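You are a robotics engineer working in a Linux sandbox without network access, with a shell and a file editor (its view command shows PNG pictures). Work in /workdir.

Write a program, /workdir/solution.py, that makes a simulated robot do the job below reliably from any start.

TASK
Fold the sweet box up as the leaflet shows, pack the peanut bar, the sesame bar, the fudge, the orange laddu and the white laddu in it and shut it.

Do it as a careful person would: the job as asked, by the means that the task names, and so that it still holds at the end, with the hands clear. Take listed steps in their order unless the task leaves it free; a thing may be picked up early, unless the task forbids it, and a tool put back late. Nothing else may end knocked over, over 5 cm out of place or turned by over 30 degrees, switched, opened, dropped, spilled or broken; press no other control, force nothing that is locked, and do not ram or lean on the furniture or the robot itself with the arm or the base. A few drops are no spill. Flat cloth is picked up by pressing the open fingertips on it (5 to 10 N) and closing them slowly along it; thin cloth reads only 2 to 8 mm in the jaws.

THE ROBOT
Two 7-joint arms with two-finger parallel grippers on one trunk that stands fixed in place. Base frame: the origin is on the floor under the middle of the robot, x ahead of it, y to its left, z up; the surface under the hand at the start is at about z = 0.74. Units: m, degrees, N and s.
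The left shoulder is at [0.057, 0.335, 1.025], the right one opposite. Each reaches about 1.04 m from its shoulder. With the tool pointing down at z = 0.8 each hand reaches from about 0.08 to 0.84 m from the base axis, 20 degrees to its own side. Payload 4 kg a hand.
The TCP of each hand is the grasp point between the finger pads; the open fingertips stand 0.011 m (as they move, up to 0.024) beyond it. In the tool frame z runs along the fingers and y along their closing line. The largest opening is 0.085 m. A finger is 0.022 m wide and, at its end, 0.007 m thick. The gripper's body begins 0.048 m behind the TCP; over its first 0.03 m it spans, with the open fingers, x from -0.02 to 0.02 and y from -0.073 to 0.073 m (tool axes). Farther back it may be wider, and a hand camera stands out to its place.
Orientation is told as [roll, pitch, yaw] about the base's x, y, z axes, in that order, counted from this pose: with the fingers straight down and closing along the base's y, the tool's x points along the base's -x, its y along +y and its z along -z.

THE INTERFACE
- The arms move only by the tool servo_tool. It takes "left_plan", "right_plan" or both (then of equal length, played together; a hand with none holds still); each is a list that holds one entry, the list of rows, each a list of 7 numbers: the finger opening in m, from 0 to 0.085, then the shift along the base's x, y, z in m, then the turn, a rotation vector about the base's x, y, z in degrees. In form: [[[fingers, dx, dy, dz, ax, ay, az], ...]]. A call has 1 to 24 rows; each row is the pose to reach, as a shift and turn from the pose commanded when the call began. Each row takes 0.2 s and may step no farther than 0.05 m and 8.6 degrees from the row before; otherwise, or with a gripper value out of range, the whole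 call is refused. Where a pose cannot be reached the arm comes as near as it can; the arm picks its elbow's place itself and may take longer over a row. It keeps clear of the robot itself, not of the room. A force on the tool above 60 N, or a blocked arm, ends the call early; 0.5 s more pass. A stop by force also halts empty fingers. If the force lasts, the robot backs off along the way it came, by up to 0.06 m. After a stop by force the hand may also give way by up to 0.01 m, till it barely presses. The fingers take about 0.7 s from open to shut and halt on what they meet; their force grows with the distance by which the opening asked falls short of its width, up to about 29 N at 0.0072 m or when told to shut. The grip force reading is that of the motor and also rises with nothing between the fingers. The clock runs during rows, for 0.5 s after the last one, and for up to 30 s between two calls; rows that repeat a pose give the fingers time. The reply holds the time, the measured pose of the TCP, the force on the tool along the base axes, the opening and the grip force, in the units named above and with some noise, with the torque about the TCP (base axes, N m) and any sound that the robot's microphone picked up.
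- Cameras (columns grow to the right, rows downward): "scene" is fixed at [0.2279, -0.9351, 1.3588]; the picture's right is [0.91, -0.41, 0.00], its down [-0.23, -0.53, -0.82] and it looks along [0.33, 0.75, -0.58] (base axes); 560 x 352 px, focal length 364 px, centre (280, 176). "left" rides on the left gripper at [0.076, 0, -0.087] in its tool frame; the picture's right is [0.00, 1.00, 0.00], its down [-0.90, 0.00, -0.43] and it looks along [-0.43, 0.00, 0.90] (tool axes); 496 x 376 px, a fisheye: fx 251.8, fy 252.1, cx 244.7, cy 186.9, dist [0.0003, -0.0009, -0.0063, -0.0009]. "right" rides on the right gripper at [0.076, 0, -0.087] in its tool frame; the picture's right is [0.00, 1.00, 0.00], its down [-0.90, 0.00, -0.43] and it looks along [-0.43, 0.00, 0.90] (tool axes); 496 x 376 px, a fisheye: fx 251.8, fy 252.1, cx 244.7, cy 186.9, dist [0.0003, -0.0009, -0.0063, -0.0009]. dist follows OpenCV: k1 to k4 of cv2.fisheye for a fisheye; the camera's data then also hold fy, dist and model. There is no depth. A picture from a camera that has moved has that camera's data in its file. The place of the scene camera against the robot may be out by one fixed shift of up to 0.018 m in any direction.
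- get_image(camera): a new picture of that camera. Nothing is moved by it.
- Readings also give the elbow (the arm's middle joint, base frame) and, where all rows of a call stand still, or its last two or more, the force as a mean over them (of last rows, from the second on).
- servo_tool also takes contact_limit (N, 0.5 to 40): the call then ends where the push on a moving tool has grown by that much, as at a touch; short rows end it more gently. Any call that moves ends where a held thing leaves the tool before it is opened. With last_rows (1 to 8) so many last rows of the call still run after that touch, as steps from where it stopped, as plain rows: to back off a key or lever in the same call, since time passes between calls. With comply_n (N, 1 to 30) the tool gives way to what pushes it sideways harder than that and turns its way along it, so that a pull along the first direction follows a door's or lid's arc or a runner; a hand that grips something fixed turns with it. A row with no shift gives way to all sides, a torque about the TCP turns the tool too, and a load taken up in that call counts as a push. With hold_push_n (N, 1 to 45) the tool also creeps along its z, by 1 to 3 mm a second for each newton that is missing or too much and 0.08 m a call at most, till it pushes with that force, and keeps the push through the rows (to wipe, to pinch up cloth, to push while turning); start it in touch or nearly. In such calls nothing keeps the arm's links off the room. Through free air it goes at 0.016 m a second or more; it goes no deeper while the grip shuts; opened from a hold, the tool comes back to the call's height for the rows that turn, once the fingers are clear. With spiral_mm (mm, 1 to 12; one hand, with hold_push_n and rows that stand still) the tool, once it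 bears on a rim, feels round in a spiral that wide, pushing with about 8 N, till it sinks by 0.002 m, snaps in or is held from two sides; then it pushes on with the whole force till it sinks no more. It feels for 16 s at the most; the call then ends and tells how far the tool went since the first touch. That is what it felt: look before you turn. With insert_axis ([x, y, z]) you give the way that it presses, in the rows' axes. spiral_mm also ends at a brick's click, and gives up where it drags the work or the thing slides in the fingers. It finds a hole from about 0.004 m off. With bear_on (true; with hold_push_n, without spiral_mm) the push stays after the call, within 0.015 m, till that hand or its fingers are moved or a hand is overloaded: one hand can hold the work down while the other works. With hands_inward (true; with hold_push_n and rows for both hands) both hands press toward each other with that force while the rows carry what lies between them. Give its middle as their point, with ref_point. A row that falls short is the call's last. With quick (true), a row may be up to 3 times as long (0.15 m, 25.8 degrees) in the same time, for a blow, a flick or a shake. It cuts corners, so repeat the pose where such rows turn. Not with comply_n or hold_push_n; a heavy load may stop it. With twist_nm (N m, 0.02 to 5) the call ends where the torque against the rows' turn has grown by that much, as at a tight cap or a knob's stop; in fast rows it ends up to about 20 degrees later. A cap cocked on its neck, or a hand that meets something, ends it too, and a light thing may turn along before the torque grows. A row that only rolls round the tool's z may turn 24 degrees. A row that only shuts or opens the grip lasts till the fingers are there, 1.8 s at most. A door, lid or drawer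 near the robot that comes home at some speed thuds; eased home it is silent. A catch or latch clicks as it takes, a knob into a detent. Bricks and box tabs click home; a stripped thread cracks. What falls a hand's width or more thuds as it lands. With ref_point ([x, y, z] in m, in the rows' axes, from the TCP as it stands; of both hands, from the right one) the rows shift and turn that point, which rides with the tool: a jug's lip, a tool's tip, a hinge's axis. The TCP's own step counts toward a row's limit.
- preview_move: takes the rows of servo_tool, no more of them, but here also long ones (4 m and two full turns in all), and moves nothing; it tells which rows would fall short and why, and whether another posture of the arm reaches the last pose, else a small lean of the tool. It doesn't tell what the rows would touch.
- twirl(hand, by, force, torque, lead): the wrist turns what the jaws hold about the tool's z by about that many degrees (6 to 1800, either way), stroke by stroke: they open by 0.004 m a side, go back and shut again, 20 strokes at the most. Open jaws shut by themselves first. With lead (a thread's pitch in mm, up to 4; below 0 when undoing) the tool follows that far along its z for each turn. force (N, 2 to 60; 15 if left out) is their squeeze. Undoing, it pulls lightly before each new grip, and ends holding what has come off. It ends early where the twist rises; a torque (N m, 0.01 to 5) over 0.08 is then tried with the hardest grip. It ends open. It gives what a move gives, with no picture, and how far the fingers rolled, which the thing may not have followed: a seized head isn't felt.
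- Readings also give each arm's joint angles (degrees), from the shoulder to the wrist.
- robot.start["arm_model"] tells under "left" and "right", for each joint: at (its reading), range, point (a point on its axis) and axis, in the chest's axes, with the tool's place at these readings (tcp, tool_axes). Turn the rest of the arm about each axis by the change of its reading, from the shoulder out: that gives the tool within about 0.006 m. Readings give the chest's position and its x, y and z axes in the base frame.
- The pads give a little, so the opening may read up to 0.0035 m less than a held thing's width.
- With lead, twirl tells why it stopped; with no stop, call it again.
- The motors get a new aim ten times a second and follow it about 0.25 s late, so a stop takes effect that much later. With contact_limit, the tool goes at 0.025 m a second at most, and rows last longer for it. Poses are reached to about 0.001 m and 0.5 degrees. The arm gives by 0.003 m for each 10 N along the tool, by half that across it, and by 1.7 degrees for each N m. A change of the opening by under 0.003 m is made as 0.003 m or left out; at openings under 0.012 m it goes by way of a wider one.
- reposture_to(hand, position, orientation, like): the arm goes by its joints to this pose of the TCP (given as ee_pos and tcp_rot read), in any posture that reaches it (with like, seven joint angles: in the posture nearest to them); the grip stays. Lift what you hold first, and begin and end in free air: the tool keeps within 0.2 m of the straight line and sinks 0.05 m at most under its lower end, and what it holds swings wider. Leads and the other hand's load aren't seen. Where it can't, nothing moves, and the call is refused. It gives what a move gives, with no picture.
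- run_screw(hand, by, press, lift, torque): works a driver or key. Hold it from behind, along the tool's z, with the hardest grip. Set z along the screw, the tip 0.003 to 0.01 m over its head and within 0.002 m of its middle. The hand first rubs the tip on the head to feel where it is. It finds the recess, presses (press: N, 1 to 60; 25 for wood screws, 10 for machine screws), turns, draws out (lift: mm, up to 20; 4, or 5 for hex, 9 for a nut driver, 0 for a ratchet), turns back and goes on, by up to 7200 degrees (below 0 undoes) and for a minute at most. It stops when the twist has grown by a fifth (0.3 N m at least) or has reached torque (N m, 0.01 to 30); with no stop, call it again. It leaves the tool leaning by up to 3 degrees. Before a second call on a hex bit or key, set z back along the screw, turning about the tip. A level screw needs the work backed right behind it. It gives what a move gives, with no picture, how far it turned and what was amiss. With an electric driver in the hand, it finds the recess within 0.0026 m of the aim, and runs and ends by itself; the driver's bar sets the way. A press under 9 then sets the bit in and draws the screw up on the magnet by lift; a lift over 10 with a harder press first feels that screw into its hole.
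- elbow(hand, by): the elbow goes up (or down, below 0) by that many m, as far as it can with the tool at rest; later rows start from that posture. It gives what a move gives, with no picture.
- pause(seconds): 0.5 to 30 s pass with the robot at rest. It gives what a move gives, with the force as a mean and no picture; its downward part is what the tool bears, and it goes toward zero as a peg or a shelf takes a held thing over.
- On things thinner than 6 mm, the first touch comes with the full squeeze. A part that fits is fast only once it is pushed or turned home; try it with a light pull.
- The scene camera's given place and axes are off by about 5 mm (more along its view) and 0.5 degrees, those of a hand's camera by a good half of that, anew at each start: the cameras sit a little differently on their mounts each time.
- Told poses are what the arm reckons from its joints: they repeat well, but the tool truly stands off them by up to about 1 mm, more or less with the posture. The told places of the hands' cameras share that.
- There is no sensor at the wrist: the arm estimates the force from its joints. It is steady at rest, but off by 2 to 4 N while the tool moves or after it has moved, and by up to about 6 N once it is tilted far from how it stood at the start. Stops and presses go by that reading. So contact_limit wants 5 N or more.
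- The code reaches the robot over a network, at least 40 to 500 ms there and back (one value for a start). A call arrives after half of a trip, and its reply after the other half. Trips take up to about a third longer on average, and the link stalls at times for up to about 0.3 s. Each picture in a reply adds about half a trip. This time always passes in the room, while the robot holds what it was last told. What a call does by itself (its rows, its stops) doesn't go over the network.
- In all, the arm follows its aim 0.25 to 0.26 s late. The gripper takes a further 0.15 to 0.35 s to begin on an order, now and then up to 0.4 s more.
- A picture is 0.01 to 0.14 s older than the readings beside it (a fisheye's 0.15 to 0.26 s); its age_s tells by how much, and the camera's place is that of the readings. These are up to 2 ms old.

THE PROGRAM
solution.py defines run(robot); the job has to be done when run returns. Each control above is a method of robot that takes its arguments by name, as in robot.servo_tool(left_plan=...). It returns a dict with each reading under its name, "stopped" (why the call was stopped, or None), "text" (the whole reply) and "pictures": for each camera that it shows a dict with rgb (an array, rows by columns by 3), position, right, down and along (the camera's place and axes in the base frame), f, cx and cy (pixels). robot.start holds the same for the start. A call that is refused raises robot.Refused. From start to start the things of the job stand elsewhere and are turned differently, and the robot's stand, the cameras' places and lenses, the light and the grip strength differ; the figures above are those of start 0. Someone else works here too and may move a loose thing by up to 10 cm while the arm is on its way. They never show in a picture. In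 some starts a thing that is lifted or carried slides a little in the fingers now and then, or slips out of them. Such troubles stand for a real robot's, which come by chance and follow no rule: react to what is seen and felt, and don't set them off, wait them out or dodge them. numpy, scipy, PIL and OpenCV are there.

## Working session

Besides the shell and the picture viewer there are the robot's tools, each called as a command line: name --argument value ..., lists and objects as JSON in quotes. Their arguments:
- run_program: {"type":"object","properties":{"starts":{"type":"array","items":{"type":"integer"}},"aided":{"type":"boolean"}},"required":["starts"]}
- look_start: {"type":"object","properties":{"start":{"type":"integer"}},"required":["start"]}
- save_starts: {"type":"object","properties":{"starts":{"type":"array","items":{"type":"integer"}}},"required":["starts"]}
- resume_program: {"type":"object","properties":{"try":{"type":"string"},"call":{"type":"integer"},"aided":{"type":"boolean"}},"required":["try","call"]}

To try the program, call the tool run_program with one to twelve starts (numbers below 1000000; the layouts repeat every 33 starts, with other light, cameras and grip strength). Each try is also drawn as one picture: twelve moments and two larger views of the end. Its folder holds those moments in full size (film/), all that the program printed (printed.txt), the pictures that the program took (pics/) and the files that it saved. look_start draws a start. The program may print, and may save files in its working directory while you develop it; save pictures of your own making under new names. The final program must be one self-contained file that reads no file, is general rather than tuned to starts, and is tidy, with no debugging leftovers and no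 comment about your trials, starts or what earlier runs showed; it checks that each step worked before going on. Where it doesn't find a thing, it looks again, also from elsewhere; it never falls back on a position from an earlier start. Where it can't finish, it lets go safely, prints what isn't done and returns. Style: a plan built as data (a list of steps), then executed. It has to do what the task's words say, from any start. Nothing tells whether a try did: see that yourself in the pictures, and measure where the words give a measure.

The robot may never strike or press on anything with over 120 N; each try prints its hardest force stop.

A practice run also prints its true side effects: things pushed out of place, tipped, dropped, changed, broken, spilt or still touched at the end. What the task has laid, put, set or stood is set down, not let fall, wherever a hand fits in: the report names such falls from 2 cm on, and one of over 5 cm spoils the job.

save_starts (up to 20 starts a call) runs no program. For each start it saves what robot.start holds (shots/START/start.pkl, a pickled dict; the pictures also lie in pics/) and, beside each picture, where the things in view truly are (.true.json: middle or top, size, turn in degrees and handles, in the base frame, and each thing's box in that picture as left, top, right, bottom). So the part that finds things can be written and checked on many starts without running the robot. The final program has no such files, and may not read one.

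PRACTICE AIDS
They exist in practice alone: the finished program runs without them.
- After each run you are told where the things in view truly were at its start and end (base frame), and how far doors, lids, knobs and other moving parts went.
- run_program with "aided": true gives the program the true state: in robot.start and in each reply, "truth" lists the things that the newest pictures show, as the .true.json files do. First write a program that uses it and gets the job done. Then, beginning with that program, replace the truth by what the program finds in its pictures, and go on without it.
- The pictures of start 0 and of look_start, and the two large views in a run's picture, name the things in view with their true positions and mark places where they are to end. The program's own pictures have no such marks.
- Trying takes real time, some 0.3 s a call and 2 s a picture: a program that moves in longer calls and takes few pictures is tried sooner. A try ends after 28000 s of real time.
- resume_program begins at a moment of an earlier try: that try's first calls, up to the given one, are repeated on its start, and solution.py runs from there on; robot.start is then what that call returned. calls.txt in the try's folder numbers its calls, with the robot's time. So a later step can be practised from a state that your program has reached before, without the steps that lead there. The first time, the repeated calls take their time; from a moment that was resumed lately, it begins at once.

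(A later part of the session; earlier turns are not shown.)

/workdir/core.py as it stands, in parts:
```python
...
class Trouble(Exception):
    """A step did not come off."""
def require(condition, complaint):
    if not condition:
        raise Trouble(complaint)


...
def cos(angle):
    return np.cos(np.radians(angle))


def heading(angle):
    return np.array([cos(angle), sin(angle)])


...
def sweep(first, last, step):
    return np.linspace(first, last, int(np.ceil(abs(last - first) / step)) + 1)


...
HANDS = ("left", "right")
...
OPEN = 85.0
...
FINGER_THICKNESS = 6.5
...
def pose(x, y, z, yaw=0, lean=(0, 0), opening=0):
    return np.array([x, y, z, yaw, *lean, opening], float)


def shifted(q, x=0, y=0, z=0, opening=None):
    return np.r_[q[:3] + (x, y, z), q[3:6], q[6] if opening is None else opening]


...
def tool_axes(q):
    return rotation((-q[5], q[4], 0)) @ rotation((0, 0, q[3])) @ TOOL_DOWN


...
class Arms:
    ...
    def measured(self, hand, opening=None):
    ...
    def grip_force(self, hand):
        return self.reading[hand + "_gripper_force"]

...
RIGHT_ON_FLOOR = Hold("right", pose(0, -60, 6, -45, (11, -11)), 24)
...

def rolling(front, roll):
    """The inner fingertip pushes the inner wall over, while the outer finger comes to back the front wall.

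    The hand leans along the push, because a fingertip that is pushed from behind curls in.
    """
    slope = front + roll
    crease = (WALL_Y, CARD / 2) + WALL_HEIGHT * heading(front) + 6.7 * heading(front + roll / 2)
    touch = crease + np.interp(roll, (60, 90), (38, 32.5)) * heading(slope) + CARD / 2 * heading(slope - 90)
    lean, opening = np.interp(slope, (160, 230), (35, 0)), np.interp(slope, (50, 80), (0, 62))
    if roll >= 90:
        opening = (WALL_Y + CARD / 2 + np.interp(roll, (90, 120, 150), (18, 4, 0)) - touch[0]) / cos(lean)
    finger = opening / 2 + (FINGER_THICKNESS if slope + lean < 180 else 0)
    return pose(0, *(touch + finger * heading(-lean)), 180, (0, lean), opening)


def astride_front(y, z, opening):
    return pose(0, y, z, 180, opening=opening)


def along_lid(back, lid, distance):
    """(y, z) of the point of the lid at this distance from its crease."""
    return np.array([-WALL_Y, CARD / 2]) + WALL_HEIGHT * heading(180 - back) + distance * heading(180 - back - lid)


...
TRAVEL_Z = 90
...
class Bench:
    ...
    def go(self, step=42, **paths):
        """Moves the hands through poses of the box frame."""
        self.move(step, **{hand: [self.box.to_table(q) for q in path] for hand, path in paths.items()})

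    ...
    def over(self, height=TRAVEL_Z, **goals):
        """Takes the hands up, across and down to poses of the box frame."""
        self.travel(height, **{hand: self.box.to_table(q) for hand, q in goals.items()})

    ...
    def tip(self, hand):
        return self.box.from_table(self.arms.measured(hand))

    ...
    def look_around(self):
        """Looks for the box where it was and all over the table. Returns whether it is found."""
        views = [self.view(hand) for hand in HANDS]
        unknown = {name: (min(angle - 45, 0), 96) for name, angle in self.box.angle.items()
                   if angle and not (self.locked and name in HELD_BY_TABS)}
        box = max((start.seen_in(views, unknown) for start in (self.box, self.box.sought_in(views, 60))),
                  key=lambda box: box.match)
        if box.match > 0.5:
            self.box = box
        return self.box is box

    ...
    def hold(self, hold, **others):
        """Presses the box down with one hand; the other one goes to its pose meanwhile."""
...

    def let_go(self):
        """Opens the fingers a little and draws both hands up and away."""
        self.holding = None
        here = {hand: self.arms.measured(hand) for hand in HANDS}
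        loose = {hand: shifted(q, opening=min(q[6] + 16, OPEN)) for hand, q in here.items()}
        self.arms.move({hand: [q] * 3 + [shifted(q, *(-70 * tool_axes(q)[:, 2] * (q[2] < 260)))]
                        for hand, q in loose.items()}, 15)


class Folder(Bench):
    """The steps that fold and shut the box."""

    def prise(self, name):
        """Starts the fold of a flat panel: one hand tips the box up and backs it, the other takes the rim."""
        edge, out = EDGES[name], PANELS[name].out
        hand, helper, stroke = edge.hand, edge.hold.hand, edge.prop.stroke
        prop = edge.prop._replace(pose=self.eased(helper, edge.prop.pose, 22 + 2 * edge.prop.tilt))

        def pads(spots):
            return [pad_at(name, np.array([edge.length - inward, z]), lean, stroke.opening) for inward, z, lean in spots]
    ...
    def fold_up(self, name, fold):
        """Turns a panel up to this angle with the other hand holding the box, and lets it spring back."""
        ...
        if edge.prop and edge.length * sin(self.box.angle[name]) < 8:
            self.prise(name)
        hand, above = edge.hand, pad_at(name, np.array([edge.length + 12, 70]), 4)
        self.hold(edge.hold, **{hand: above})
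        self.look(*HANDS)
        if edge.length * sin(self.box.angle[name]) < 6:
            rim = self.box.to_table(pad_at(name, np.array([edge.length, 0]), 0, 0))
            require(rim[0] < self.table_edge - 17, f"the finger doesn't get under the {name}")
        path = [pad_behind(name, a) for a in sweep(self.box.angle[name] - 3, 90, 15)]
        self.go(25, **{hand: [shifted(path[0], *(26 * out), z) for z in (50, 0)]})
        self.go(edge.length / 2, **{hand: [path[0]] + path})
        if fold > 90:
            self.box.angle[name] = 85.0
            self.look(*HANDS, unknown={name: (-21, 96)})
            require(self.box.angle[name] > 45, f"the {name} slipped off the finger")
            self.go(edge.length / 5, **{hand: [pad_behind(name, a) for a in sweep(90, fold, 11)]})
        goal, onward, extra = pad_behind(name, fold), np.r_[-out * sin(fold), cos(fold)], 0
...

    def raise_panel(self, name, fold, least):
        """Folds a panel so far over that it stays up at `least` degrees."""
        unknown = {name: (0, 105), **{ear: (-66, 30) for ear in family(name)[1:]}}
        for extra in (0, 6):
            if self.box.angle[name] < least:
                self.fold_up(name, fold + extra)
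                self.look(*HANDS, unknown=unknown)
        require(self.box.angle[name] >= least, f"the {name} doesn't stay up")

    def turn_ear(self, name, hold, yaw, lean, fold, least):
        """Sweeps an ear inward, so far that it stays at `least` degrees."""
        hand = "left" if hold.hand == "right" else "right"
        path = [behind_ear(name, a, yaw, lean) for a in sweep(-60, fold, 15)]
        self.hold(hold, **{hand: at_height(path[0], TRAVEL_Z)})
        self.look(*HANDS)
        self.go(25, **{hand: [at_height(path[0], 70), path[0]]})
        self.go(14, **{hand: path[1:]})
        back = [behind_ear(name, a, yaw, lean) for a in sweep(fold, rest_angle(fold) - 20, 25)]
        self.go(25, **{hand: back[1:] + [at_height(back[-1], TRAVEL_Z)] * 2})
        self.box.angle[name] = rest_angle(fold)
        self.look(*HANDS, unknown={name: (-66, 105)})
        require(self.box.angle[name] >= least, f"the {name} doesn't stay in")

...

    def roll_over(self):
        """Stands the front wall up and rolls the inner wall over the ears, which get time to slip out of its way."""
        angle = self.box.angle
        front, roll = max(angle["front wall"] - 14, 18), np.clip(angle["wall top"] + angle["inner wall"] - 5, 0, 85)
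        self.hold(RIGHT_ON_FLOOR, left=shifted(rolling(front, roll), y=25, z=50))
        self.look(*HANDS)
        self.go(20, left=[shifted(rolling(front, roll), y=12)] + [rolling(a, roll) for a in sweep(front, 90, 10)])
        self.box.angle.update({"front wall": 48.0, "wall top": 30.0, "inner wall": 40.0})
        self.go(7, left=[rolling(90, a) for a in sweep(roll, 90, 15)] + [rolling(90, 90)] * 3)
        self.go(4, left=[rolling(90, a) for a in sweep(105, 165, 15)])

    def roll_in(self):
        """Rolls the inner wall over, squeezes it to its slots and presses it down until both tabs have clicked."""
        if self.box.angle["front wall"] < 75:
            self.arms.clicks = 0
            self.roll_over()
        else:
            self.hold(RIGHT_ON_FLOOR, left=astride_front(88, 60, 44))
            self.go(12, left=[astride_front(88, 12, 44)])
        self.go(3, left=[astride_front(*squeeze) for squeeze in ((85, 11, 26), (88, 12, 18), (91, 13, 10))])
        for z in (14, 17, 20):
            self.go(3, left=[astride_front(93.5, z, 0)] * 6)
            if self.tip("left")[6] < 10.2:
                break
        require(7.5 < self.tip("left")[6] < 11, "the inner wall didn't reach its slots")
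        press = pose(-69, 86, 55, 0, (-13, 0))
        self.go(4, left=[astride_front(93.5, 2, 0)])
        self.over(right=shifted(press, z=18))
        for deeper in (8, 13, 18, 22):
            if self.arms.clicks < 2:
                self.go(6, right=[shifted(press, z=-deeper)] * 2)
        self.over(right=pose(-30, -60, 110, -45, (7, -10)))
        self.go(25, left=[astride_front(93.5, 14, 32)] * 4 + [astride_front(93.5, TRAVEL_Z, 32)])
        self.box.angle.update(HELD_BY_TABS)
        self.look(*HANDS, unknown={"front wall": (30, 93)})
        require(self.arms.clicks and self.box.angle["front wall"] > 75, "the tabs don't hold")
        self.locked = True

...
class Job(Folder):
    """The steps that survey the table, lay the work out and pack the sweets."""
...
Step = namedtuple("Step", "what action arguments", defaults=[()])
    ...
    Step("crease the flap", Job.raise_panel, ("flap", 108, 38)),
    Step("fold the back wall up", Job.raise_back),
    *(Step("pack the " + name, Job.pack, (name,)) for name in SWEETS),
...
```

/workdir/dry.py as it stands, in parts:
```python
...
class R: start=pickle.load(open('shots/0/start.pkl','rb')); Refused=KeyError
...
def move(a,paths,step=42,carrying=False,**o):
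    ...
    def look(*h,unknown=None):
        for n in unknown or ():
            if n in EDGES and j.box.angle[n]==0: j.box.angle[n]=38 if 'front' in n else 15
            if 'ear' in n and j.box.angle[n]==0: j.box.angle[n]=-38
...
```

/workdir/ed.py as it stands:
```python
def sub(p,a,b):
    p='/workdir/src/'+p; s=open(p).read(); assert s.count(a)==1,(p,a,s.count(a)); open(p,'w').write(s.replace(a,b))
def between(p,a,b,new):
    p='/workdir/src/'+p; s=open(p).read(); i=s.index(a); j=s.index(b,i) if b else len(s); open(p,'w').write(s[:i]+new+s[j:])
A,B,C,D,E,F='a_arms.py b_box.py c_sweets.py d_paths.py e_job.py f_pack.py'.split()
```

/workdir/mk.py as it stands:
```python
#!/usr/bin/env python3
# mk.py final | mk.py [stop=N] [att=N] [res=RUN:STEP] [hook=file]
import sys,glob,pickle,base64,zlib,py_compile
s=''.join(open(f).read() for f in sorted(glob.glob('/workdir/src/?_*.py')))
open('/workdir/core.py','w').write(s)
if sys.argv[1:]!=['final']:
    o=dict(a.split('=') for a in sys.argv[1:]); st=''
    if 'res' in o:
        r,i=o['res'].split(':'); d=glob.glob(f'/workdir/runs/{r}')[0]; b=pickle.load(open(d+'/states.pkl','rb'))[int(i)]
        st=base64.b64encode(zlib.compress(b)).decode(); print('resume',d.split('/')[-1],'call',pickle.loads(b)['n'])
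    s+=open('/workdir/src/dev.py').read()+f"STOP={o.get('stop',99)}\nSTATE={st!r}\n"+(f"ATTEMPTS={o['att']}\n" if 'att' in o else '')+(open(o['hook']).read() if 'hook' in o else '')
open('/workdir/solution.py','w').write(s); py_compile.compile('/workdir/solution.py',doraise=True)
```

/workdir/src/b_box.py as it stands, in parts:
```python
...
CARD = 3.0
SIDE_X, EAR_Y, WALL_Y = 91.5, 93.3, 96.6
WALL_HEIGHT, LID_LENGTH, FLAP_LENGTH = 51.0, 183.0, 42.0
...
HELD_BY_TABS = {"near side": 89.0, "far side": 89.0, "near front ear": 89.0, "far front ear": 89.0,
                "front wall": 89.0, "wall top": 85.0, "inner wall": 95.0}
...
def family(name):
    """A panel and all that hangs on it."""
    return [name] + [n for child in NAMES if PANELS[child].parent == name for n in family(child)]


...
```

```bash
cd /workdir && ./st 064_start13 9 16 48 | grep -v lay_straight;  ./st 064_start25 9 17 70 | grep -E 'roll_|XX|click' | grep -v 'roll_in:1[56]' | head -32
```

```text
V148 0.32 at [ 533.5 -174.9 0.2] err [ -1.7 -58.7 0.2] fw=13/50 ns=87/84 nfe=0/82 nbe=-2/-38 ffe=0/80
V148 0.75 at [ 536.2 -115.9 -0.2] err [ 1. 0.4 -0.2] fw=49/50 nfe=75/82 nbe=96/-38 ffe=42/80 fbe=-34
V151 0.70 at [ 535.2 -115.7 -0.1] err [-0. 0.7 0.1] nfe=90/82 ffe=87/80
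V151 0.69 at [ 535.2 -115.6 -0.1] err [0. 0.8 0. ] nfe=96/82 ffe=96/80
V157 0.72 at [ 548.9 -183.9 0. ] err [0.1 1. 0.1] nfe=84/80 ffe=84/78
V157 0.72 at [ 548.9 -183.9 0. ] err [0.1 1. 0.1] ffe=84/78
V164 0.73 at [ 549.6 -184.4 0.2] err [0.8 0.4 0.2] nbe=96/-38
165 roll_over:6 L-1,87,48 fl(-1 4 2) fr(-1 0 26) *fw60 *ns80
166 roll_over:8 L0,88,46 fr(-1 0 26)
167 roll_over:9 L-1,84,37 w49.6 g36 fl(1 -3 15) fr(0 0 25) *fw78 *wt10 *iw103 *ns85 *nfe90 *fs84 *ffe88
168 roll_in:8 L-1,82,18 w43.1 g30 fl(4 -8 1) fr(0 2 26) *fw84 *wt7 *iw123 *ns90 *fs90
169 roll_in:10 L-2,84,18 w43.1 g29 fl(3 -9 0) fr(0 3 25) *box-1,3,0
170 roll_in:10 L-2,85,18 w43.1 g29 fl(4 -9 -4) fr(0 5 24)
171 roll_in:10 L-3,86,20 w42.8 g36 fl(3 -9 -6) fr(-1 5 24)
XX 171 roll the inner wall in: the inner wall didn't reach its slots
173 let_go:5 L-3,87,90 fl(-2 3 -2) R12,-71,72 *fw50 *wt20 *iw74 *ns84 *nfe82 *fs82 *ffe80 *box-3,-11,0
174 find_box:4 L-67,130,169 fl(0 1 3) R-68,-171,169
V176 0.78 at [ 547.4 -194.3 0.6] err [0.4 1. 0. ] nfe=72/82 nbe=27/-38 ffe=78/80
V176 0.77 at [ 547.4 -194.3 0.6] err [0.4 1. 0. ] nfe=72/82 nbe=27/-38
V182 0.69 at [ 547.9 -196.6 0.9] err [ 1.1 -1.6 0.2] nbe=27/-38
183 roll_over:6 L0,87,47 fl(0 3 2) fr(-1 0 24) *fw64 *wt23 *ns81 *ffe84
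184 roll_over:8 L-1,87,46 fl(0 2 3) fr(0 0 24)
185 roll_over:9 L-1,83,35 w49.9 g37 fl(-2 1 12) fr(0 0 24) *fw79 *wt7 *iw100 *nfe92 *ffe88
186 roll_in:8 L0,83,28 w48.4 g33 fl(-2 -4 15) fr(0 0 24) *iw106 *ns85 *nfe88 *fs85
187 roll_in:10 L0,83,28 w48.4 g32 fl(1 -7 12) fr(0 0 24)
188 roll_in:10 L-1,84,28 w48.4 g33 fl(2 -8 8) fr(0 1 24)
189 roll_in:10 L0,85,28 w48.4 g32 fl(1 -7 5) fr(0 1 24)
XX 189 roll the inner wall in: the inner wall didn't reach its slots
XX 122 roll the inner wall in: the tabs don't hold
132 roll_in:7 L-1,89,13 fr(-1 0 23)
133 roll_in:8 L-1,92,12 fl(-1 3 0) fr(-2 0 24) *wt75
134 roll_in:10 L-1,93,14 w9.2 g31 fr(-1 0 24) *iw106
137 roll_in:19 fl(-6 4 15) R-67,82,51 fr(-2 -5 10)
138 roll_in:19 fl(-5 4 15) R-67,83,51 fr(-4 -7 19)
139 roll_in:19 fl(-4 4 16) R-67,83,51 fr(-6 -8 28)
140 roll_in:19 fl(-4 4 15) R-67,84,51 fr(-8 -10 35) *wt79 *iw101
141 roll_in:20 fl(-5 3 14) R-30,-60,110
142 roll_in:21 L0,94,90 *box2,2,-0
XX 144 roll the inner wall in: the tabs don't hold
154 roll_in:7 L0,88,12 fr(0 0 23)
155 roll_in:8 L-1,93,12 w10.4 g1 fr(0 0 23) *wt75
156 roll_in:10 L-1,93,13 w9.2 g31 fr(0 0 23) *iw105
159 roll_in:19 fl(-3 2 13) R-68,83,51 fr(-1 -4 7)
160 roll_in:19 fl(-3 2 12) R-68,83,51 fr(-3 -6 16)
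161 roll_in:19 fl(-1 2 11) R-68,84,51 fr(-5 -7 24)
162 roll_in:19 fl(-1 2 10) R-68,84,51 fr(-6 -7 31) *wt78 *iw102
163 roll_in:20 fl(-1 2 11) R-31,-60,111
164 roll_in:21 L0,94,90 *box3,2,-0
XX 166 roll the inner wall in: the tabs don't hold
176 roll_in:7 L-1,89,11 fl(2 1 3) fr(-2 0 26)
177 roll_in:8 L0,93,11 w10.4 g3 fl(1 3 -2) fr(-2 -1 26) *wt75
178 roll_in:10 L-1,93,13 w9.2 g23 fl(1 -1 -3) fr(-3 0 26) *iw106
181 roll_in:19 fl(-4 3 14) R-68,83,51 fr(0 -4 10)
182 roll_in:19 fl(-4 3 13) R-68,83,51 fr(-3 -6 19)
183 roll_in:19 fl(-4 3 13) R-68,84,51 fr(-5 -7 26)
184 roll_in:19 fl(-2 3 12) R-67,84,50 fr(-6 -8 33) *wt81 *iw100
!! 184 heard: click, click
185 roll_in:20 fl(-2 2 12) R-30,-60,110
186 roll_in:21 L-1,94,90
```

```bash
cd /workdir
python3 - <<'E'
from ed import *
between(D,"def rolling(","def along_lid(",'''def astride_front(y, z, opening, lean=0):
    return pose(24, y, z, 180, (0, lean), opening)


def rolling(front, roll):
    """The inner fingertip pushes the inner wall over, while the outer finger comes to back the front wall.

    The hand leans along the push, because a fingertip that is pushed from behind curls in.
    """
    slope = front + roll
    crease = (WALL_Y, CARD / 2) + WALL_HEIGHT * heading(front) + 6.7 * heading(front + roll / 2)
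    touch = crease + np.interp(roll, (60, 90), (38, 32.5)) * heading(slope) + CARD / 2 * heading(slope - 90)
    lean, opening = np.interp(slope, (160, 230), (35, 0)), np.interp(slope, (50, 80), (0, 62))
    if roll >= 90:
        opening = (WALL_Y + CARD / 2 + np.interp(roll, (90, 105, 150), (18, 4, 0)) - touch[0]) / cos(lean)
    finger = opening / 2 + (FINGER_THICKNESS if slope + lean < 180 else 0)
    return astride_front(*(touch + finger * heading(-lean)), opening, lean)


''')
between(E,"    def roll_over(","        self.box.angle.update(HELD_BY_TABS)",'''    def roll_over(self):
        """Stands the front wall up and rolls the inner wall over the ears, which get time to slip out of its way."""
        if self.box.angle["wall top"]:
            path = [astride_front(y, z, 62, 42) for y, z in ((125, 50), (112, 50), (76, 50))]
        else:
            path = [rolling(a, 0) for a in sweep(max(self.box.angle["front wall"] - 14, 18), 90, 10)]
        self.hold(RIGHT_ON_FLOOR, left=shifted(path[0], y=25, z=50))
        self.look(*HANDS)
        self.go(20, left=[shifted(path[0], y=12)] + path)
        if not self.box.angle["wall top"]:
            self.go(7, left=[rolling(90, a) for a in sweep(0, 90, 15)] + [rolling(90, 90)] * 3)
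        self.box.angle.update({"front wall": 48.0, "wall top": 35.0, "inner wall": 55.0})
        self.go(4, left=[rolling(90, a) for a in sweep(105, 165, 15)])

    def roll_in(self):
        """Rolls the inner wall over, squeezes it to its slots and presses it down until both tabs have clicked."""
        on_top = pose(-58, 88.5, 55, 0, (-13, 0))
        if self.box.angle["front wall"] < 75:
            self.arms.clicks = 0
            self.roll_over()
            self.over(right=shifted(on_top, z=14))
            self.go(6, right=[shifted(on_top, z=-20)] * 4 + [shifted(on_top, z=10)])
        else:
            self.over(left=astride_front(88, 60, 44), right=shifted(on_top, z=14))
            self.go(12, left=[astride_front(88, 12, 44)])
        self.go(3, left=[astride_front(*squeeze) for squeeze in ((85, 11, 26), (88, 12, 18), (91, 13, 10))])
        for z in (14, 17, 20):
            self.go(3, left=[astride_front(93.5, z, 0)] * 6)
            if self.tip("left")[6] < 10.2:
                break
        require(7.5 < self.tip("left")[6] < 11, "the inner wall didn't reach its slots")
        for deeper, opening in ((8, 0), (15, 0), (15, 13), (22, 13), (8, 0), (22, 0)):
            if self.arms.clicks < 2:
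                self.go(6, left=[astride_front(93.5, 7, opening)], right=[shifted(on_top, z=-deeper)] * 4)
        self.over(right=pose(-30, -60, 110, -45, (7, -10)))
        self.go(25, left=[astride_front(93.5, 14, 32)] * 4 + [astride_front(93.5, TRAVEL_Z, 32)])
''')
between(E,"    def raise_panel(","    def turn_ear(",'''    def raise_panel(self, name, fold, least):
        """Folds a panel so far over that it stays up at `least` degrees."""
        for extra in (0, 6):
            self.fold_up(name, fold + extra)
            self.look(*HANDS, unknown={name: (0, 105), **{ear: (-66, 30) for ear in family(name)[1:]}})
            if self.box.angle[name] >= least:
                return
        raise Trouble(f"the {name} doesn't stay up")

''')
sub(E,"sweep(self.box.angle[name] - 3, 90, 15)","sweep(min(self.box.angle[name] - 3, 70), 90, 15)")
between(E,"    def let_go(","\n\nclass Folder",'''    def let_go(self):
        """Opens the fingers until they bear on nothing, and draws both hands up and away."""
        self.holding = None
        loose = {hand: self.arms.measured(hand) for hand in HANDS}
        for first in (True, False, False, False, False):
            for hand, q in loose.items():
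                if first or self.arms.grip_force(hand) > 0.8:
                    loose[hand] = shifted(q, opening=min(q[6] + 16, OPEN))
                    self.arms.move({hand: [loose[hand]] * 3}, 15)
        self.arms.move({hand: [shifted(q, *(-70 * tool_axes(q)[:, 2] * (q[2] < 260)))] for hand, q in loose.items()}, 15)
''')
sub(F,'''    Step("fold the back wall up"''','''    Step("crease the near wing anew", Job.raise_panel, ("near wing", 172, 80)),
    Step("fold the back wall up"''')
E
./mk.py && python3 dry.py | grep -E '^(9|16) '; cat > h3.py <<'E'
_ro=Folder.roll_over
def ro(self):
    _ro(self)
    if not hasattr(self,'_x'): self._x=1; raise Trouble('test')
if TESTRETRY: Folder.roll_over=ro
E
./mk.py res=064_start13:9 stop=10
```

```text
9  roll_over:12 Lmax=728
9  roll_in:11 Lmax=726
9  roll_in:13 Lmax=721
9  roll_in:19 Lmax=721
9  roll_in:21 Lmax=732
resume 064_start13 call 128
```

resume_program --try "064_start13" --call 128 --aided true

```text
start 13: the program ran to its end; ended at 392 s after 93 calls; force stops 0; side effects: none; picture: runs/065_start13/film.png
truly, at the start (base frame, m): sweet box middle [0.7, -0.206, 0.741], turned 159.0 degrees; peanut bar middle [0.737, 0.055, 0.75], turned 90.0 degrees; sweet box inside top [0.7, -0.207, 0.743], turned 159.0 degrees; sesame bar middle [0.658, 0.149, 0.75], turned -75.0 degrees; fudge middle [0.598, 0.008, 0.751], turned -83.0 degrees; orange laddu middle [0.742, 0.242, 0.756], turned -30.0 degrees; white laddu middle [0.516, -0.055, 0.756], turned 72.0 degrees; sweet box right back ear middle [0.548, -0.279, 0.741], turned to 0.0 degrees (shut 90.0, open 0.0); sweet box right side middle [0.59, -0.165, 0.741], turned to 0.0 degrees (shut 90.0, open 0.0); sweet box right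 lid wing middle [0.515, -0.396, 0.741], turned to 0.0 degrees (shut 90.0, open 0.0); sweet box back wall middle [0.657, -0.32, 0.741], turned to -0.0 degrees (shut 90.0, open 0.0); sweet box lid middle [0.616, -0.43, 0.741], turned to 0.0 degrees (shut 90.0, open 0.0); sweet box right front ear middle [0.634, -0.05, 0.741], turned to -0.0 degrees (shut 90.0, open 0.0); sweet box front wall middle [0.743, -0.091, 0.741], turned to -0.0 degrees (shut 90.0, open 0.0); sweet box left back ear middle [0.767, -0.361, 0.741], turned to 0.0 degrees (shut 90.0, open 0.0); sweet box lid flap middle [0.577, -0.535, 0.741], turned to 0.0 degrees (shut 90.0, open 0.0)
truly, at the end (base frame, m): sweet box middle [0.551, -0.191, 0.742], turned -180.0 degrees; peanut bar middle [0.737, 0.055, 0.75], turned 90.0 degrees; sweet box inside top [0.551, -0.192, 0.743], turned -180.0 degrees; sesame bar middle [0.658, 0.149, 0.75], turned -75.0 degrees; fudge middle [0.542, 0.103, 0.751], turned -115.0 degrees; orange laddu middle [0.742, 0.242, 0.756], turned -30.0 degrees; white laddu middle [0.522, 0.174, 0.756], turned 83.0 degrees; sweet box wall top middle [0.55, -0.097, 0.793], turned to 83.4 degrees (shut 90.0, open 0.0); sweet box inner wall middle [0.55, -0.101, 0.768], turned to 95.7 degrees (shut 90.0, open 0.0); sweet box front wall middle [0.55, -0.094, 0.767], turned to 89.5 degrees (shut 90.0, open 0.0); sweet box right front ear middle [0.487, -0.098, 0.768], turned to 89.6 degrees (shut 90.0, open 0.0); sweet box right side middle [0.459, -0.191, 0.767], turned to 88.9 degrees (shut 90.0, open 0.0); sweet box right back ear middle [0.442, -0.307, 0.767], turned to -37.7 degrees (shut 90.0, open 0.0); sweet box left side middle [0.643, -0.19, 0.767], turned to 88.9 degrees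 (shut 90.0, open 0.0); sweet box back wall middle [0.551, -0.313, 0.742], turned to 0.0 degrees (shut 90.0, open 0.0); sweet box left back ear middle [0.659, -0.307, 0.767], turned to -33.3 degrees (shut 90.0, open 0.0)
truly, parts that move: sweet box right back ear turns from 90 (shut) to 0 (open) degrees: 0 at the start, -78.9 to 0 on the way, -37.7 at the end; sweet box right side turns from 90 (shut) to 0 (open) degrees: 0 at the start, 0 to 161.6 on the way, 88.9 at the end; sweet box right lid wing turns from 90 (shut) to 0 (open) degrees: 0 at the start, 0 to 0.1 on the way, 0.1 at the end; sweet box back wall turns from 90 (shut) to 0 (open) degrees: -0 at the start, -2 to 2.6 on the way, 0 at the end; sweet box lid turns from 90 (shut) to 0 (open) degrees: 0 at the start, -0.1 to 0 on the way, -0 at the end; sweet box right front ear turns from 90 (shut) to 0 (open) degrees: -0 at the start, -78.9 to 133.1 on the way, 89.6 at the end; sweet box front wall turns from 90 (shut) to 0 (open) degrees: -0 at the start, -0 to 92.5 on the way, 89.5 at the end; sweet box left back ear turns from 90 (shut) to 0 (open) degrees: 0 at the start, -62.3 to 0.1 on the way, -33.3 at the end
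```

```bash
cd /workdir; ./st $(ls runs | tail -1) 9
```

```text
== 9 roll the inner wall in (call 128, t 198)
V135 0.69 at [ 547.8 -182.5 0.2] err [ 1. -0.3 0.2] fw=39/37 ns=76/73 nfe=80 nbe=5/-38 fs=82/82 ffe=69/75 fbe=9/-34
136 roll_over:8 L23,129,77 fl(-1 6 4) fr(0 0 24) *fw86 *wt5 *iw4 *nfe88 *ffe89
137 roll_over:10 L24,85,51 w63.2 g2 fl(-1 3 9) fr(0 0 24) *fw92 *wt59 *iw14 *ns82 *nfe108 *ffe107
138 roll_over:12 L24,87,27 w27.9 g1 fl(2 1 4) fr(0 0 24) *fw88 *wt52 *iw99 *ns87 *nfe89 *fs87 *ffe89
139 roll_in:6 fl(0 1 5) R-7,-61,17 *iw108
!! 139 stopped in row 1 (left hand): the held thing left the tool; the commanded pose is now the measured one
140 roll_in:6 L24,89,23 w18.3 g3 fl(0 0 4) R-58,81,90
!! 140 right hand out of reach, approached as far as the arm can: row 15 (row 15: the arm would meet the other arm; short by 0.007 m and 0.0 degrees)
XX 140 roll the inner wall in: a move was stopped: out of reach
142 let_go:8 L24,88,24 w34.1 g1 fl(0 0 6) *wt47 *iw100
143 let_go:8 fl(0 0 6) R-58,81,90
144 let_go:9 L24,89,93 w34.4 g2 fl(0 3 2) R-74,81,159 *fw85 *wt42 *iw92 *bw3 *box0,14,0
145 find_box:4 L-55,184,160 R-70,-199,168 *fw50 *wt29 *iw63 *ns84 *nfe82 *ffe80 *box-10,62,0
146 find_box:4 L-67,130,168 fl(-1 2 4) R-68,-169,170
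V148 0.38 at [ 538.7 -167. 0.4] err [ 1. -46.7 -0.1] fw=19/50 ns=84/84 nfe=0/82 nbe=-1/-38 ffe=0/80 fbe=2
V148 0.37 at [ 537.7 -166.1 0.5] err [ -0. -45.8 0.1] fw=21/50 nfe=0/82 nbe=-1/-38 ffe=0/80
V148 0.76 at [ 538.7 -119.5 0.3] err [ 1. 0.8 -0.1] fw=52/50 nfe=45/82 nbe=34/-38 ffe=39/80 fbe=-34
149 lay_straight:3 L0,60,90 fl(-2 2 3) R0,-230,90 *bw0 *fs82
V151 0.70 at [ 538. -119.7 0.4] err [0.4 0.7 0.1] nfe=82/82 nbe=96 ffe=79/80
V151 0.70 at [ 538. -119.7 0.4] err [0.4 0.7 0.1]
152 lay_straight:9 L0,60,11 R0,-230,11
153 lay_straight:15 L0,59,3 fl(-3 6 16) R0,-230,2 fr(-5 0 18)
154 lay_straight:16 L12,-13,3 fl(0 5 12) R9,-300,2 fr(-1 6 15) *box11,-65,-0
155 lay_straight:3 L0,60,90 R0,-230,91
V157 0.72 at [ 548.7 -184.9 -0.1] err [0.5 0.5 0.1]
V157 0.72 at [ 548.7 -184.8 -0.1] err [0.5 0.6 0.1]
V163 0.71 at [ 549.7 -186.8 0.1] err [ 1.3 -1.6 0.2] nbe=96/-38
164 roll_over:8 L24,77,51 w62.9 g2 fl(0 6 3) fr(0 1 22) *fw83 *ns80 *nfe88 *ffe88
165 roll_over:12 L24,84,39 w30.7 g32 fl(-1 1 22) fr(1 1 21) *fw89 *wt23 *iw105 *ns83
166 roll_in:6 fl(1 2 11) R-59,79,90 *wt45 *iw111 *ns86 *fs86 *box1,-1,-0
!! 166 right hand out of reach, approached as far as the arm can: row 16 (row 16: the arm would meet the other arm; short by 0.009 m and 0.0 degrees)
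XX 166 roll the inner wall in: a move was stopped: out of reach
168 let_go:8 L26,87,32 fl(1 0 3) *iw96
169 let_go:8 fl(1 0 3) R-58,80,90
170 let_go:9 L26,88,102 R-74,80,159 *fw50 *wt29 *iw66 *ns84 *nfe82 *fs82 *ffe80 *box0,-5,-1
171 find_box:4 L-55,185,161 R-69,-198,168
172 find_box:4 L-67,130,169 R-68,-169,169
V174 0.79 at [ 550.2 -190.6 -0.5] err [ 1.1 0.8 -0. ] nfe=75/82 nbe=24/-38
V174 0.79 at [ 550.2 -190.6 -0.5] err [ 1.1 0.8 -0. ] nfe=75/82 nbe=27/-38
V180 0.74 at [ 550.5 -192.5 -0.2] err [ 1.3 -1.1 0.2] nbe=24/-38
181 roll_over:8 L24,78,50 w62.3 g2 fl(-1 7 3) fr(0 1 25) *fw82 *ns81 *nfe88 *ffe88
182 roll_over:12 L22,83,36 w49.6 g33 fl(-4 0 15) fr(0 0 25) *fw78 *wt10 *iw100 *ns84
183 roll_in:6 fl(-2 -1 14) R-58,85,90
!! 183 right hand out of reach, approached as far as the arm can: row 16 (row 16: the arm would meet the other arm; short by 0.005 m and 0.0 degrees)
XX 183 roll the inner wall in: a move was stopped: out of reach
185 let_go:8 L23,84,36 fl(0 1 3) *fw54 *wt20 *iw65 *nfe83 *ffe82 *box1,-11,-0
186 let_go:8 fl(0 1 3) R-58,84,90
187 let_go:9 L23,85,105 R-73,84,158 *fw50
188 find_box:4 L-57,184,161 fl(1 1 4) R-67,-199,168
189 find_box:4 L-69,129,169 R-66,-171,169
V191 0.76 at [ 552.3 -203.7 -0.3] err [ 0.9 0.7 -0.1] nfe=60/82 nbe=-21/-38 ffe=72
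V191 0.77 at [ 552.3 -203.7 -0.3] err [ 0.9 0.7 -0.1] nfe=60/82 nbe=-21/-38
192 lay_straight:3 L-1,61,90 R1,-231,90
V194 0.66 at [ 552. -203.9 -0.3] err [ 0.6 0.5 -0. ] fw=38/50 nfe=81/82 nbe=96 ffe=78/80
V194 0.66 at [ 551.9 -203.8 -0.3] err [ 0.5 0.6 -0. ] fw=38/50
195 lay_straight:9 L0,60,12 fl(0 2 3) R1,-231,11
196 lay_straight:15 L0,59,3 fl(-3 4 13) R0,-231,2 fr(-3 2 16)
197 lay_straight:16 L-6,80,3 fl(2 -4 12) R-1,-211,2 fr(2 -5 14) *box-4,17,1
198 lay_straight:3 L-1,59,90 R1,-231,90 *fw47 *ffe79
V200 0.68 at [ 547.7 -185. 0.2] err [ 0.4 0.4 -0.1] fw=37/47
V200 0.68 at [ 547.7 -185. 0.2] err [ 0.3 0.4 -0.1] fw=37/47
V207 0.62 at [ 549.2 -192.4 0.4] err [ 1.8 -7. 0.1] fw=41/47 nbe=96/-38
208 roll_over:8 L24,79,50 w63.5 g2 fl(-1 7 2) fr(-1 0 24) *fw91 *wt25 *ns80 *nfe94 *ffe93
209 roll_over:12 L24,88,40 w30.4 g29 fl(-8 9 27) fr(0 -1 24) *wt19 *iw107 *ns83
210 roll_in:6 fl(1 2 14) R-58,88,69 fr(-1 0 3) *wt46 *iw111 *ns87 *nfe91 *fs87 *box1,1,-1
211 roll_in:7 fl(1 0 4) R-57,85,52 fr(-2 -2 6) *wt64 *iw100 *ffe90
!! 211 stopped in row 6 (left hand): the held thing left the tool; the commanded pose is now the measured one
212 roll_in:7 L26,91,24 w18.9 g2 fl(2 2 5) R-57,90,64 *wt67
213 roll_in:11 L25,91,12 w9.3 g4 *wt64 *iw116
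214 roll_in:13 L25,94,12 w9.3 g38
215 roll_in:19 L25,94,10 w9.3 g38 fl(-1 1 7) R-56,90,56 fr(-3 -4 21)
216 roll_in:19 L25,94,10 w9.3 g38 fl(1 1 6) R-55,90,56 fr(-6 -6 33) *wt68 *iw112
217 roll_in:19 L25,94,6 R-55,91,54 fr(-5 -5 31) *wt83 *iw96
!! 217 heard: click, click
218 roll_in:20 R-29,-59,109
219 roll_in:21 L25,94,89
V221 0.79 at [ 549. -190. 0.6] err [-1.6 0.6 0.3] fw=91/90 ns=92/89 nfe=89/90 nbe=96/-38 fs=88/89 ffe=89
```

```bash
cd /workdir && cat > fk.py <<'E'
import pickle,numpy as np,re,glob
from scipy.spatial.transform import Rotation as Ro
M=pickle.load(open('/workdir/shots/0/start.pkl','rb'))['arm_model']
def chain(h,J):
    m=M[h]; js=m['joints'] if 'joints' in m else m; R=np.eye(3); t=np.zeros(3); P=[]
    for j,a in zip(js,J):
        p=R@np.array(j['point'])+t; ax=R@np.array(j['axis']); P.append(p); r=Ro.from_rotvec(ax*np.radians(a-j['at'])).as_matrix(); R=r@R; t=r@(t-p)+p
    P.append(R@np.array(m['tcp'])+t); return (np.array(P)+(0,0,1.0247-.74))*1000
def dist(a,b):
    A=np.concatenate([np.linspace(a[i],a[i+1],15) for i in range(3,7)]); B=np.concatenate([np.linspace(b[i],b[i+1],15) for i in range(3,7)])
    A,B=A[:50],B[:50]; D=np.linalg.norm(A[:,None]-B,axis=2); i,j=np.unravel_index(D.argmin(),D.shape); return round(D.min()),round(3+i/15,1),round(3+j/15,1)
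def walk(run):
    S={}
    for l in open(f'/workdir/runs/{run}/joints.txt'):
        for h,J,q in re.findall(r'([lr]) (\[.*?\]) (\[.*?\])',l): S[h]=(eval(J),eval(q))
        if len(S)==2: yield int(l.split()[0]),l.split()[1],S,chain('left',S['l'][0]),chain('right',S['r'][0])
if __name__=='__main__':
    for run,ns in (('064_start13',(141,142)),('065_start13',(140,166,183,210,211)),('064_start3',(123,125)),('064_start25',(114,)),('064_start8',(125,)),('064_start28',(375,))):
        for n,f,S,a,b in walk(run):
            if n in ns: print(run,n,dist(a,b),S['l'][0],'Lelb',a[3].round(),'Lwr',a[5].round(),'Relb',b[3].round(),'Rwr',b[5].round())
    W={}
    for d in glob.glob('runs/06[24]*'):
        for n,f,S,a,b in walk(d[5:]):
            W[f]=min(W.get(f,(999,)),dist(a,b)+(d[5:],n))
    print(*[f'{k}:{v}' for k,v in W.items() if v[0]<150],sep='\n')
E
python3 fk.py | sed 's/np.float64//g'
```

```text
Traceback (most recent call last):
  File "/workdir/fk.py", line 19, in <module>
    for n,f,S,a,b in walk(run):
                     ~~~~^^^^^
  File "/workdir/fk.py", line 16, in walk
    if len(S)==2: yield int(l.split()[0]),l.split()[1],S,chain('left',S['l'][0]),chain('right',S['r'][0])
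                                                         ~~~~~^^^^^^^^^^^^^^^^^^
  File "/workdir/fk.py", line 7, in chain
    p=R@np.array(j['point'])+t; ax=R@np.array(j['axis']); P.append(p); r=Ro.from_rotvec(ax*np.radians(a-j['at'])).as_matrix(); R=r@R; t=r@(t-p)+p
                 ~^^^^^^^^^
TypeError: string indices must be integers, not 'str'
```

```bash
cd /workdir && python3 -c "
import pickle; m=pickle.load(open('shots/0/start.pkl','rb'))['arm_model']['left']; print({k:str(v)[:90] for k,v in m.items()})"; sed -i "s/js=m\['joints'\] if 'joints' in m else m;/js=[dict(point=p,axis=x,at=a) for p,x,a in zip(m['point'],m['axis'],m['at'])];/" fk.py; python3 fk.py | sed 's/np.float64//g'
```

```text
{'at': '[-31.8, 50.58, -78.77, 79.23, 49.3, 88.32, 137.28]', 'range': '[[-175.0, 175.0], [-126.0, 126.0], [-175.0, 175.0], [2.0, 145.0], [-175.0, 175.0], [-117.0', 'point': '[[0.06, 0.33, -0.1284], [0.0572, 0.3346, 0.0], [0.1919, 0.4256, 0.1336], [0.3274, 0.5081, ', 'axis': '[[0.0, 0.0, -1.0], [-0.5269, 0.8499, 0.0], [0.6566, 0.407, 0.635], [0.4267, 0.4937, -0.757', 'slides': '[False, False, False, False, False, False, False]', 'tcp': '[0.5551, 0.2913, -0.0418]', 'tool_axes': '[[-1.0, 0.001, -0.0002], [0.001, 1.0, -0.0001], [0.0002, -0.0001, -1.0]]'}
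064_start13 141 (176, (6.3), (6.3)) [49, 61, 20, 58, -19, 64, -30] Lelb [307.  55. 487.] Lwr [547. -91. 347.] Relb [ 400. -483.  480.] Rwr [ 608. -303.  327.]
064_start13 142 (79, (3.9), (5.2)) [49, 61, 20, 58, -19, 64, -30] Lelb [307.  55. 487.] Lwr [547. -91. 347.] Relb [ 337. -348.  601.] Rwr [ 407. -104.  414.]
065_start13 140 (87, (3.9), (5.2)) [47, 63, 20, 51, -19, 68, -30] Lelb [321.  59. 474.] Lwr [569. -94. 357.] Relb [ 337. -348.  601.] Rwr [ 412. -103.  418.]
065_start13 166 (83, (3.9), (5.1)) [47, 63, 20, 48, -20, 71, -31] Lelb [321.  59. 474.] Lwr [ 571. -101.  372.] Relb [ 347. -358.  591.] Rwr [ 419. -106.  418.]
065_start13 183 (83, (3.8), (5.1)) [46, 64, 16, 46, -15, 72, -33] Lelb [327.  61. 468.] Lwr [ 571. -110.  366.] Relb [ 357. -365.  581.] Rwr [ 414. -105.  413.]
065_start13 210 (91, (3.9), (4.9)) [45, 63, 14, 47, -13, 71, -35] Lelb [330.  68. 474.] Lwr [ 572. -104.  372.] Relb [ 308. -293.  623.] Rwr [ 418. -107.  395.]
065_start13 211 (101, (3.9), (4.9)) [45, 63, 14, 47, -13, 71, -35] Lelb [330.  68. 474.] Lwr [ 572. -104.  372.] Relb [ 312. -283.  618.] Rwr [ 413. -109.  376.]
064_start3 123 (99, (3.9), (5.1)) [46, 62, 6, 54, -6, 65, -41] Lelb [322.  66. 482.] Lwr [ 533. -123.  345.] Relb [ 321. -347.  615.] Rwr [ 386. -130.  397.]
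064_start3 125 (96, (5.9), (6.3)) [46, 62, 6, 54, -6, 65, -41] Lelb [322.  66. 482.] Lwr [ 533. -123.  345.] Relb [ 327. -337.  610.] Rwr [ 385. -130.  381.]
064_start25 114 (98, (3.9), (5.1)) [38, 65, 0, 47, 0, 68, -39] Lelb [364.  99. 463.] Lwr [590. -85. 345.] Relb [ 319. -286.  614.] Rwr [441. -96. 396.]
064_start8 125 (81, (3.9), (5.1)) [45, 63, 11, 52, -11, 66, -35] Lelb [329.  68. 475.] Lwr [ 559. -103.  345.] Relb [ 353. -348.  586.] Rwr [ 418. -103.  400.]
064_start28 375 (128, (5.5), (6.3)) [50, 78, -6, 14, 6, 87, -51] Lelb [329.  18. 373.] Lwr [ 519. -231.  363.] Relb [ 119. -320.  701.] Rwr [ 318. -285.  461.]
prise:(107, (4.9), (3.9), '062_start28', 50)
let_go:(95, (3.9), (5.2), '064_start13', 144)
roll_in:(79, (3.9), (5.2), '064_start13', 142)
draw_near:(128, (5.5), (6.3), '064_start28', 375)
```

```bash
cd /workdir && python3 - <<'E'
from ed import *
between(D,"def rolling(","def along_lid(",'''def rolling(front, roll):
    """The inner fingertip pushes the inner wall over, until that lies level.

    The hand leans along the push, because a fingertip that is pushed from behind curls in.
    """
    slope = front + roll
    crease = (WALL_Y, CARD / 2) + WALL_HEIGHT * heading(front) + 6.7 * heading(front + roll / 2)
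    touch = crease + np.interp(roll, (60, 90), (38, 32.5)) * heading(slope) + CARD / 2 * heading(slope - 90)
    lean, opening = np.interp(slope, (160, 180), (35, 25)), np.interp(slope, (50, 80), (0, 62))
    finger = opening / 2 + (FINGER_THICKNESS if slope + lean < 180 else 0)
    return astride_front(*(touch + finger * heading(-lean)), opening, lean)


def backing_front(y, z, lean):
    """The outer fingertip backs the front wall, and the inner one is at (y, z)."""
    opening = (WALL_Y + 2 - y) / cos(lean)
    return astride_front(*((y, z) + opening / 2 * heading(-lean)), opening, lean)


''')
sub(D,"return pose(24, y, z, 180","return pose(18, y, z, 180")
sub(E,'''            path = [astride_front(y, z, 62, 42) for y, z in ((125, 50), (112, 50), (76, 50))]''','''            path = [shifted(backing_front(54, 71, 42), y=short) for short in (50, 35, -5)]''')
sub(E,'''        self.go(4, left=[rolling(90, a) for a in sweep(105, 165, 15)])''','''        self.go(4, left=[backing_front(56, 42, 22)] + [backing_front(56, 23, 15)] * 5
                + [backing_front(64, 15, 5)] * 3 + [backing_front(75, 16, 0)] * 2)''')
sub(E,"on_top = pose(-58, 88.5, 55, 0, (-13, 0))","on_top = pose(-72, 92, 55, -90, (-8, -14))")
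between(E,"    def let_go(","\n\nclass Folder",'''    def let_go(self):
        """Opens the fingers, widely where card springs up between them, and draws both hands up and away."""
        self.holding = None
        here = {hand: self.arms.measured(hand) for hand in HANDS}
        loose = {hand: shifted(q, opening=min(q[6] + (16 if self.locked or q[6] < 2 else 60), OPEN))
                 for hand, q in here.items()}
        self.arms.move({hand: [q] * 4 + [shifted(q, *(-80 * tool_axes(q)[:, 2] * (q[2] < 260)))]
                        for hand, q in loose.items()}, 15)
''')
sub(E,'''        unknown = {name: (min(angle - 45, 0), 96) for name, angle in self.box.angle.items()
                   if angle and not (self.locked and name in HELD_BY_TABS)}''','''        unknown = {name: (0, 96) for name, angle in self.box.angle.items()
                   if angle and "ear" not in name.split() and not (self.locked and name in HELD_BY_TABS)}''')
sub(E,'''        if self.box.angle["wall top"]:
''','''        half_rolled = self.box.angle["wall top"] + self.box.angle["inner wall"] > 45
        if half_rolled:
''')
sub(E,'''        if not self.box.angle["wall top"]:
''','''        if not half_rolled:
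''')
E
./mk.py && python3 dry.py | grep -E '^(9|16) '; ./mk.py res=064_start13:9 stop=10
```

```text
9  roll_over:13 Lmax=721
9  roll_in:6 gap=-3
9  roll_in:7 gap=-3 Rcone=8
9  roll_in:11 gap=-1 Lmax=722
9  roll_in:13 gap=1
9  roll_in:19 gap=0 Rcone=8
9  roll_in:20 gap=-2
9  roll_in:21 Lmax=727
resume 064_start13 call 128
```

resume_program --try "064_start13" --call 128 --aided true

```text
start 13: the program ran to its end; ended at 321 s after 61 calls; force stops 0; side effects: none; picture: runs/066_start13/film.png
truly, at the start (base frame, m): sweet box middle [0.7, -0.206, 0.741], turned 159.0 degrees; peanut bar middle [0.737, 0.055, 0.75], turned 90.0 degrees; sweet box inside top [0.7, -0.207, 0.743], turned 159.0 degrees; sesame bar middle [0.658, 0.149, 0.75], turned -75.0 degrees; fudge middle [0.598, 0.008, 0.751], turned -83.0 degrees; orange laddu middle [0.742, 0.242, 0.756], turned -30.0 degrees; white laddu middle [0.516, -0.055, 0.756], turned 72.0 degrees; sweet box right back ear middle [0.548, -0.279, 0.741], turned to 0.0 degrees (shut 90.0, open 0.0); sweet box right side middle [0.59, -0.165, 0.741], turned to 0.0 degrees (shut 90.0, open 0.0); sweet box right lid wing middle [0.515, -0.396, 0.741], turned to 0.0 degrees (shut 90.0, open 0.0); sweet box back wall middle [0.657, -0.32, 0.741], turned to -0.0 degrees (shut 90.0, open 0.0); sweet box lid middle [0.616, -0.43, 0.741], turned to 0.0 degrees (shut 90.0, open 0.0); sweet box right front ear middle [0.634, -0.05, 0.741], turned to -0.0 degrees (shut 90.0, open 0.0); sweet box front wall middle [0.743, -0.091, 0.741], turned to -0.0 degrees (shut 90.0, open 0.0); sweet box left back ear middle [0.767, -0.361, 0.741], turned to 0.0 degrees (shut 90.0, open 0.0); sweet box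 lid flap middle [0.577, -0.535, 0.741], turned to 0.0 degrees (shut 90.0, open 0.0)
truly, at the end (base frame, m): sweet box middle [0.551, -0.172, 0.742], turned -179.0 degrees; peanut bar middle [0.737, 0.055, 0.75], turned 90.0 degrees; sweet box inside top [0.551, -0.174, 0.743], turned -179.0 degrees; sesame bar middle [0.658, 0.149, 0.75], turned -75.0 degrees; fudge middle [0.542, 0.103, 0.751], turned -115.0 degrees; orange laddu middle [0.742, 0.242, 0.756], turned -30.0 degrees; white laddu middle [0.522, 0.174, 0.756], turned 83.0 degrees; sweet box wall top middle [0.55, -0.078, 0.793], turned to 90.4 degrees (shut 90.0, open 0.0); sweet box inner wall middle [0.55, -0.082, 0.767], turned to 88.8 degrees (shut 90.0, open 0.0); sweet box front wall middle [0.55, -0.075, 0.767], turned to 89.4 degrees (shut 90.0, open 0.0); sweet box right front ear middle [0.488, -0.079, 0.767], turned to 89.6 degrees (shut 90.0, open 0.0); sweet box right side middle [0.459, -0.173, 0.767], turned to 89.4 degrees (shut 90.0, open 0.0); sweet box right back ear middle [0.443, -0.289, 0.767], turned to -37.7 degrees (shut 90.0, open 0.0); sweet box back wall middle [0.552, -0.294, 0.742], turned to -0.0 degrees (shut 90.0, open 0.0); sweet box left side middle [0.643, -0.171, 0.767], turned to 89.4 degrees (shut 90.0, open 0.0); sweet box left back ear middle [0.66, -0.288, 0.767], turned to -33.8 degrees (shut 90.0, open 0.0)
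truly, parts that move: sweet box right back ear turns from 90 (shut) to 0 (open) degrees: 0 at the start, -37.8 to 0 on the way, -37.7 at the end; sweet box right side turns from 90 (shut) to 0 (open) degrees: 0 at the start, 0 to 89.4 on the way, 89.4 at the end; sweet box right lid wing turns from 90 (shut) to 0 (open) degrees: 0 at the start, 0 to 0.1 on the way, 0.1 at the end; sweet box back wall turns from 90 (shut) to 0 (open) degrees: -0 at the start, -0.3 to 1.7 on the way, -0 at the end; sweet box lid turns from 90 (shut) to 0 (open) degrees: 0 at the start, 0 to 0 on the way, 0 at the end; sweet box right front ear turns from 90 (shut) to 0 (open) degrees: -0 at the start, -0 to 107.3 on the way, 89.6 at the end; sweet box front wall turns from 90 (shut) to 0 (open) degrees: -0 at the start, -0 to 92.3 on the way, 89.4 at the end; sweet box left back ear turns from 90 (shut) to 0 (open) degrees: 0 at the start, -34.1 to 0 on the way, -33.8 at the end
```

```bash
cd /workdir; ./st $(ls runs | tail -1) 9 1 30
```

```text
== 9 roll the inner wall in (call 128, t 198)
V135 0.69 at [ 547.8 -182.4 0.2] err [ 1. -0.2 0.2] fw=38/37 ns=76/73 nfe=80 nbe=5/-38 fs=82/82 ffe=69/75 fbe=9/-34
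136 roll_over:9 L17,129,76 fl(0 5 2) fr(-2 0 26) *fw86 *wt5 *iw4 *nfe88 *ffe89
137 roll_over:11 L18,86,51 w63.2 g2 fl(0 3 9) fr(-1 0 26) *fw92 *wt58 *iw15 *ns81 *nfe107 *ffe106
138 roll_over:13 L16,81,15 w33.2 g2 fr(0 2 5) *fw88 *wt52 *iw97 *ns86 *nfe89 *fs86 *ffe89
!! 138 stopped in row 17 (left hand): the held thing left the tool; the commanded pose is now the measured one
139 roll_over:13 L18,86,16 w23.9 g4 R-1,-61,5 fr(-2 0 27) *iw107
!G 140 gap -3
140 roll_in:6 R-72,93,73 *iw110 *box2,4,-0
!! 140 stopped in row 16 (left hand): the held thing left the tool; the commanded pose is now the measured one
141 roll_in:6 L20,91,11 w23.9 g1 fl(5 3 -4) R-73,93,73 fr(-6 0 8)
!G 142 gap -3
142 roll_in:7 fl(7 2 -3) R-74,93,66 fr(-9 -1 5)
!G 143 gap -1
143 roll_in:11 L20,94,11 w10.9 g7 fl(9 0 2) fr(-9 1 4) *wt56 *iw121
144 roll_in:13 L20,97,12 w9.3 g31 fl(8 -2 1) fr(-9 1 4)
!G 145 gap -0
145 roll_in:19 L21,97,5 w9.3 g31 fl(7 -2 3) R-72,95,57 fr(-11 0 20) *wt60
!G 146 gap -0
146 roll_in:19 L21,97,5 w9.3 g31 fl(8 -2 2) R-72,96,57 fr(-14 -2 32)
!G 147 gap -0
147 roll_in:19 L20,97,4 fl(10 -4 -4) R-72,96,56 fr(-14 -1 31) *wt70 *iw107
148 roll_in:19 L21,97,4 w13.3 g1 fl(10 -4 -4) R-72,96,55 fr(-18 -3 45)
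!G 149 gap -0
149 roll_in:19 L21,98,4 w9.3 g26 fl(9 -1 3) R-72,95,56 fr(-12 0 18)
!G 150 gap -0
150 roll_in:19 L21,98,4 w9.3 g26 fl(10 -2 3) R-72,96,55 fr(-19 -5 44)
!G 151 gap -2
151 roll_in:20 R-30,-60,110 fr(0 1 3) *box-2,2,-0
152 roll_in:21 L18,95,89 w32.5 g2 fr(0 1 3) *wt52 *iw96 *box-1,17,-0
```

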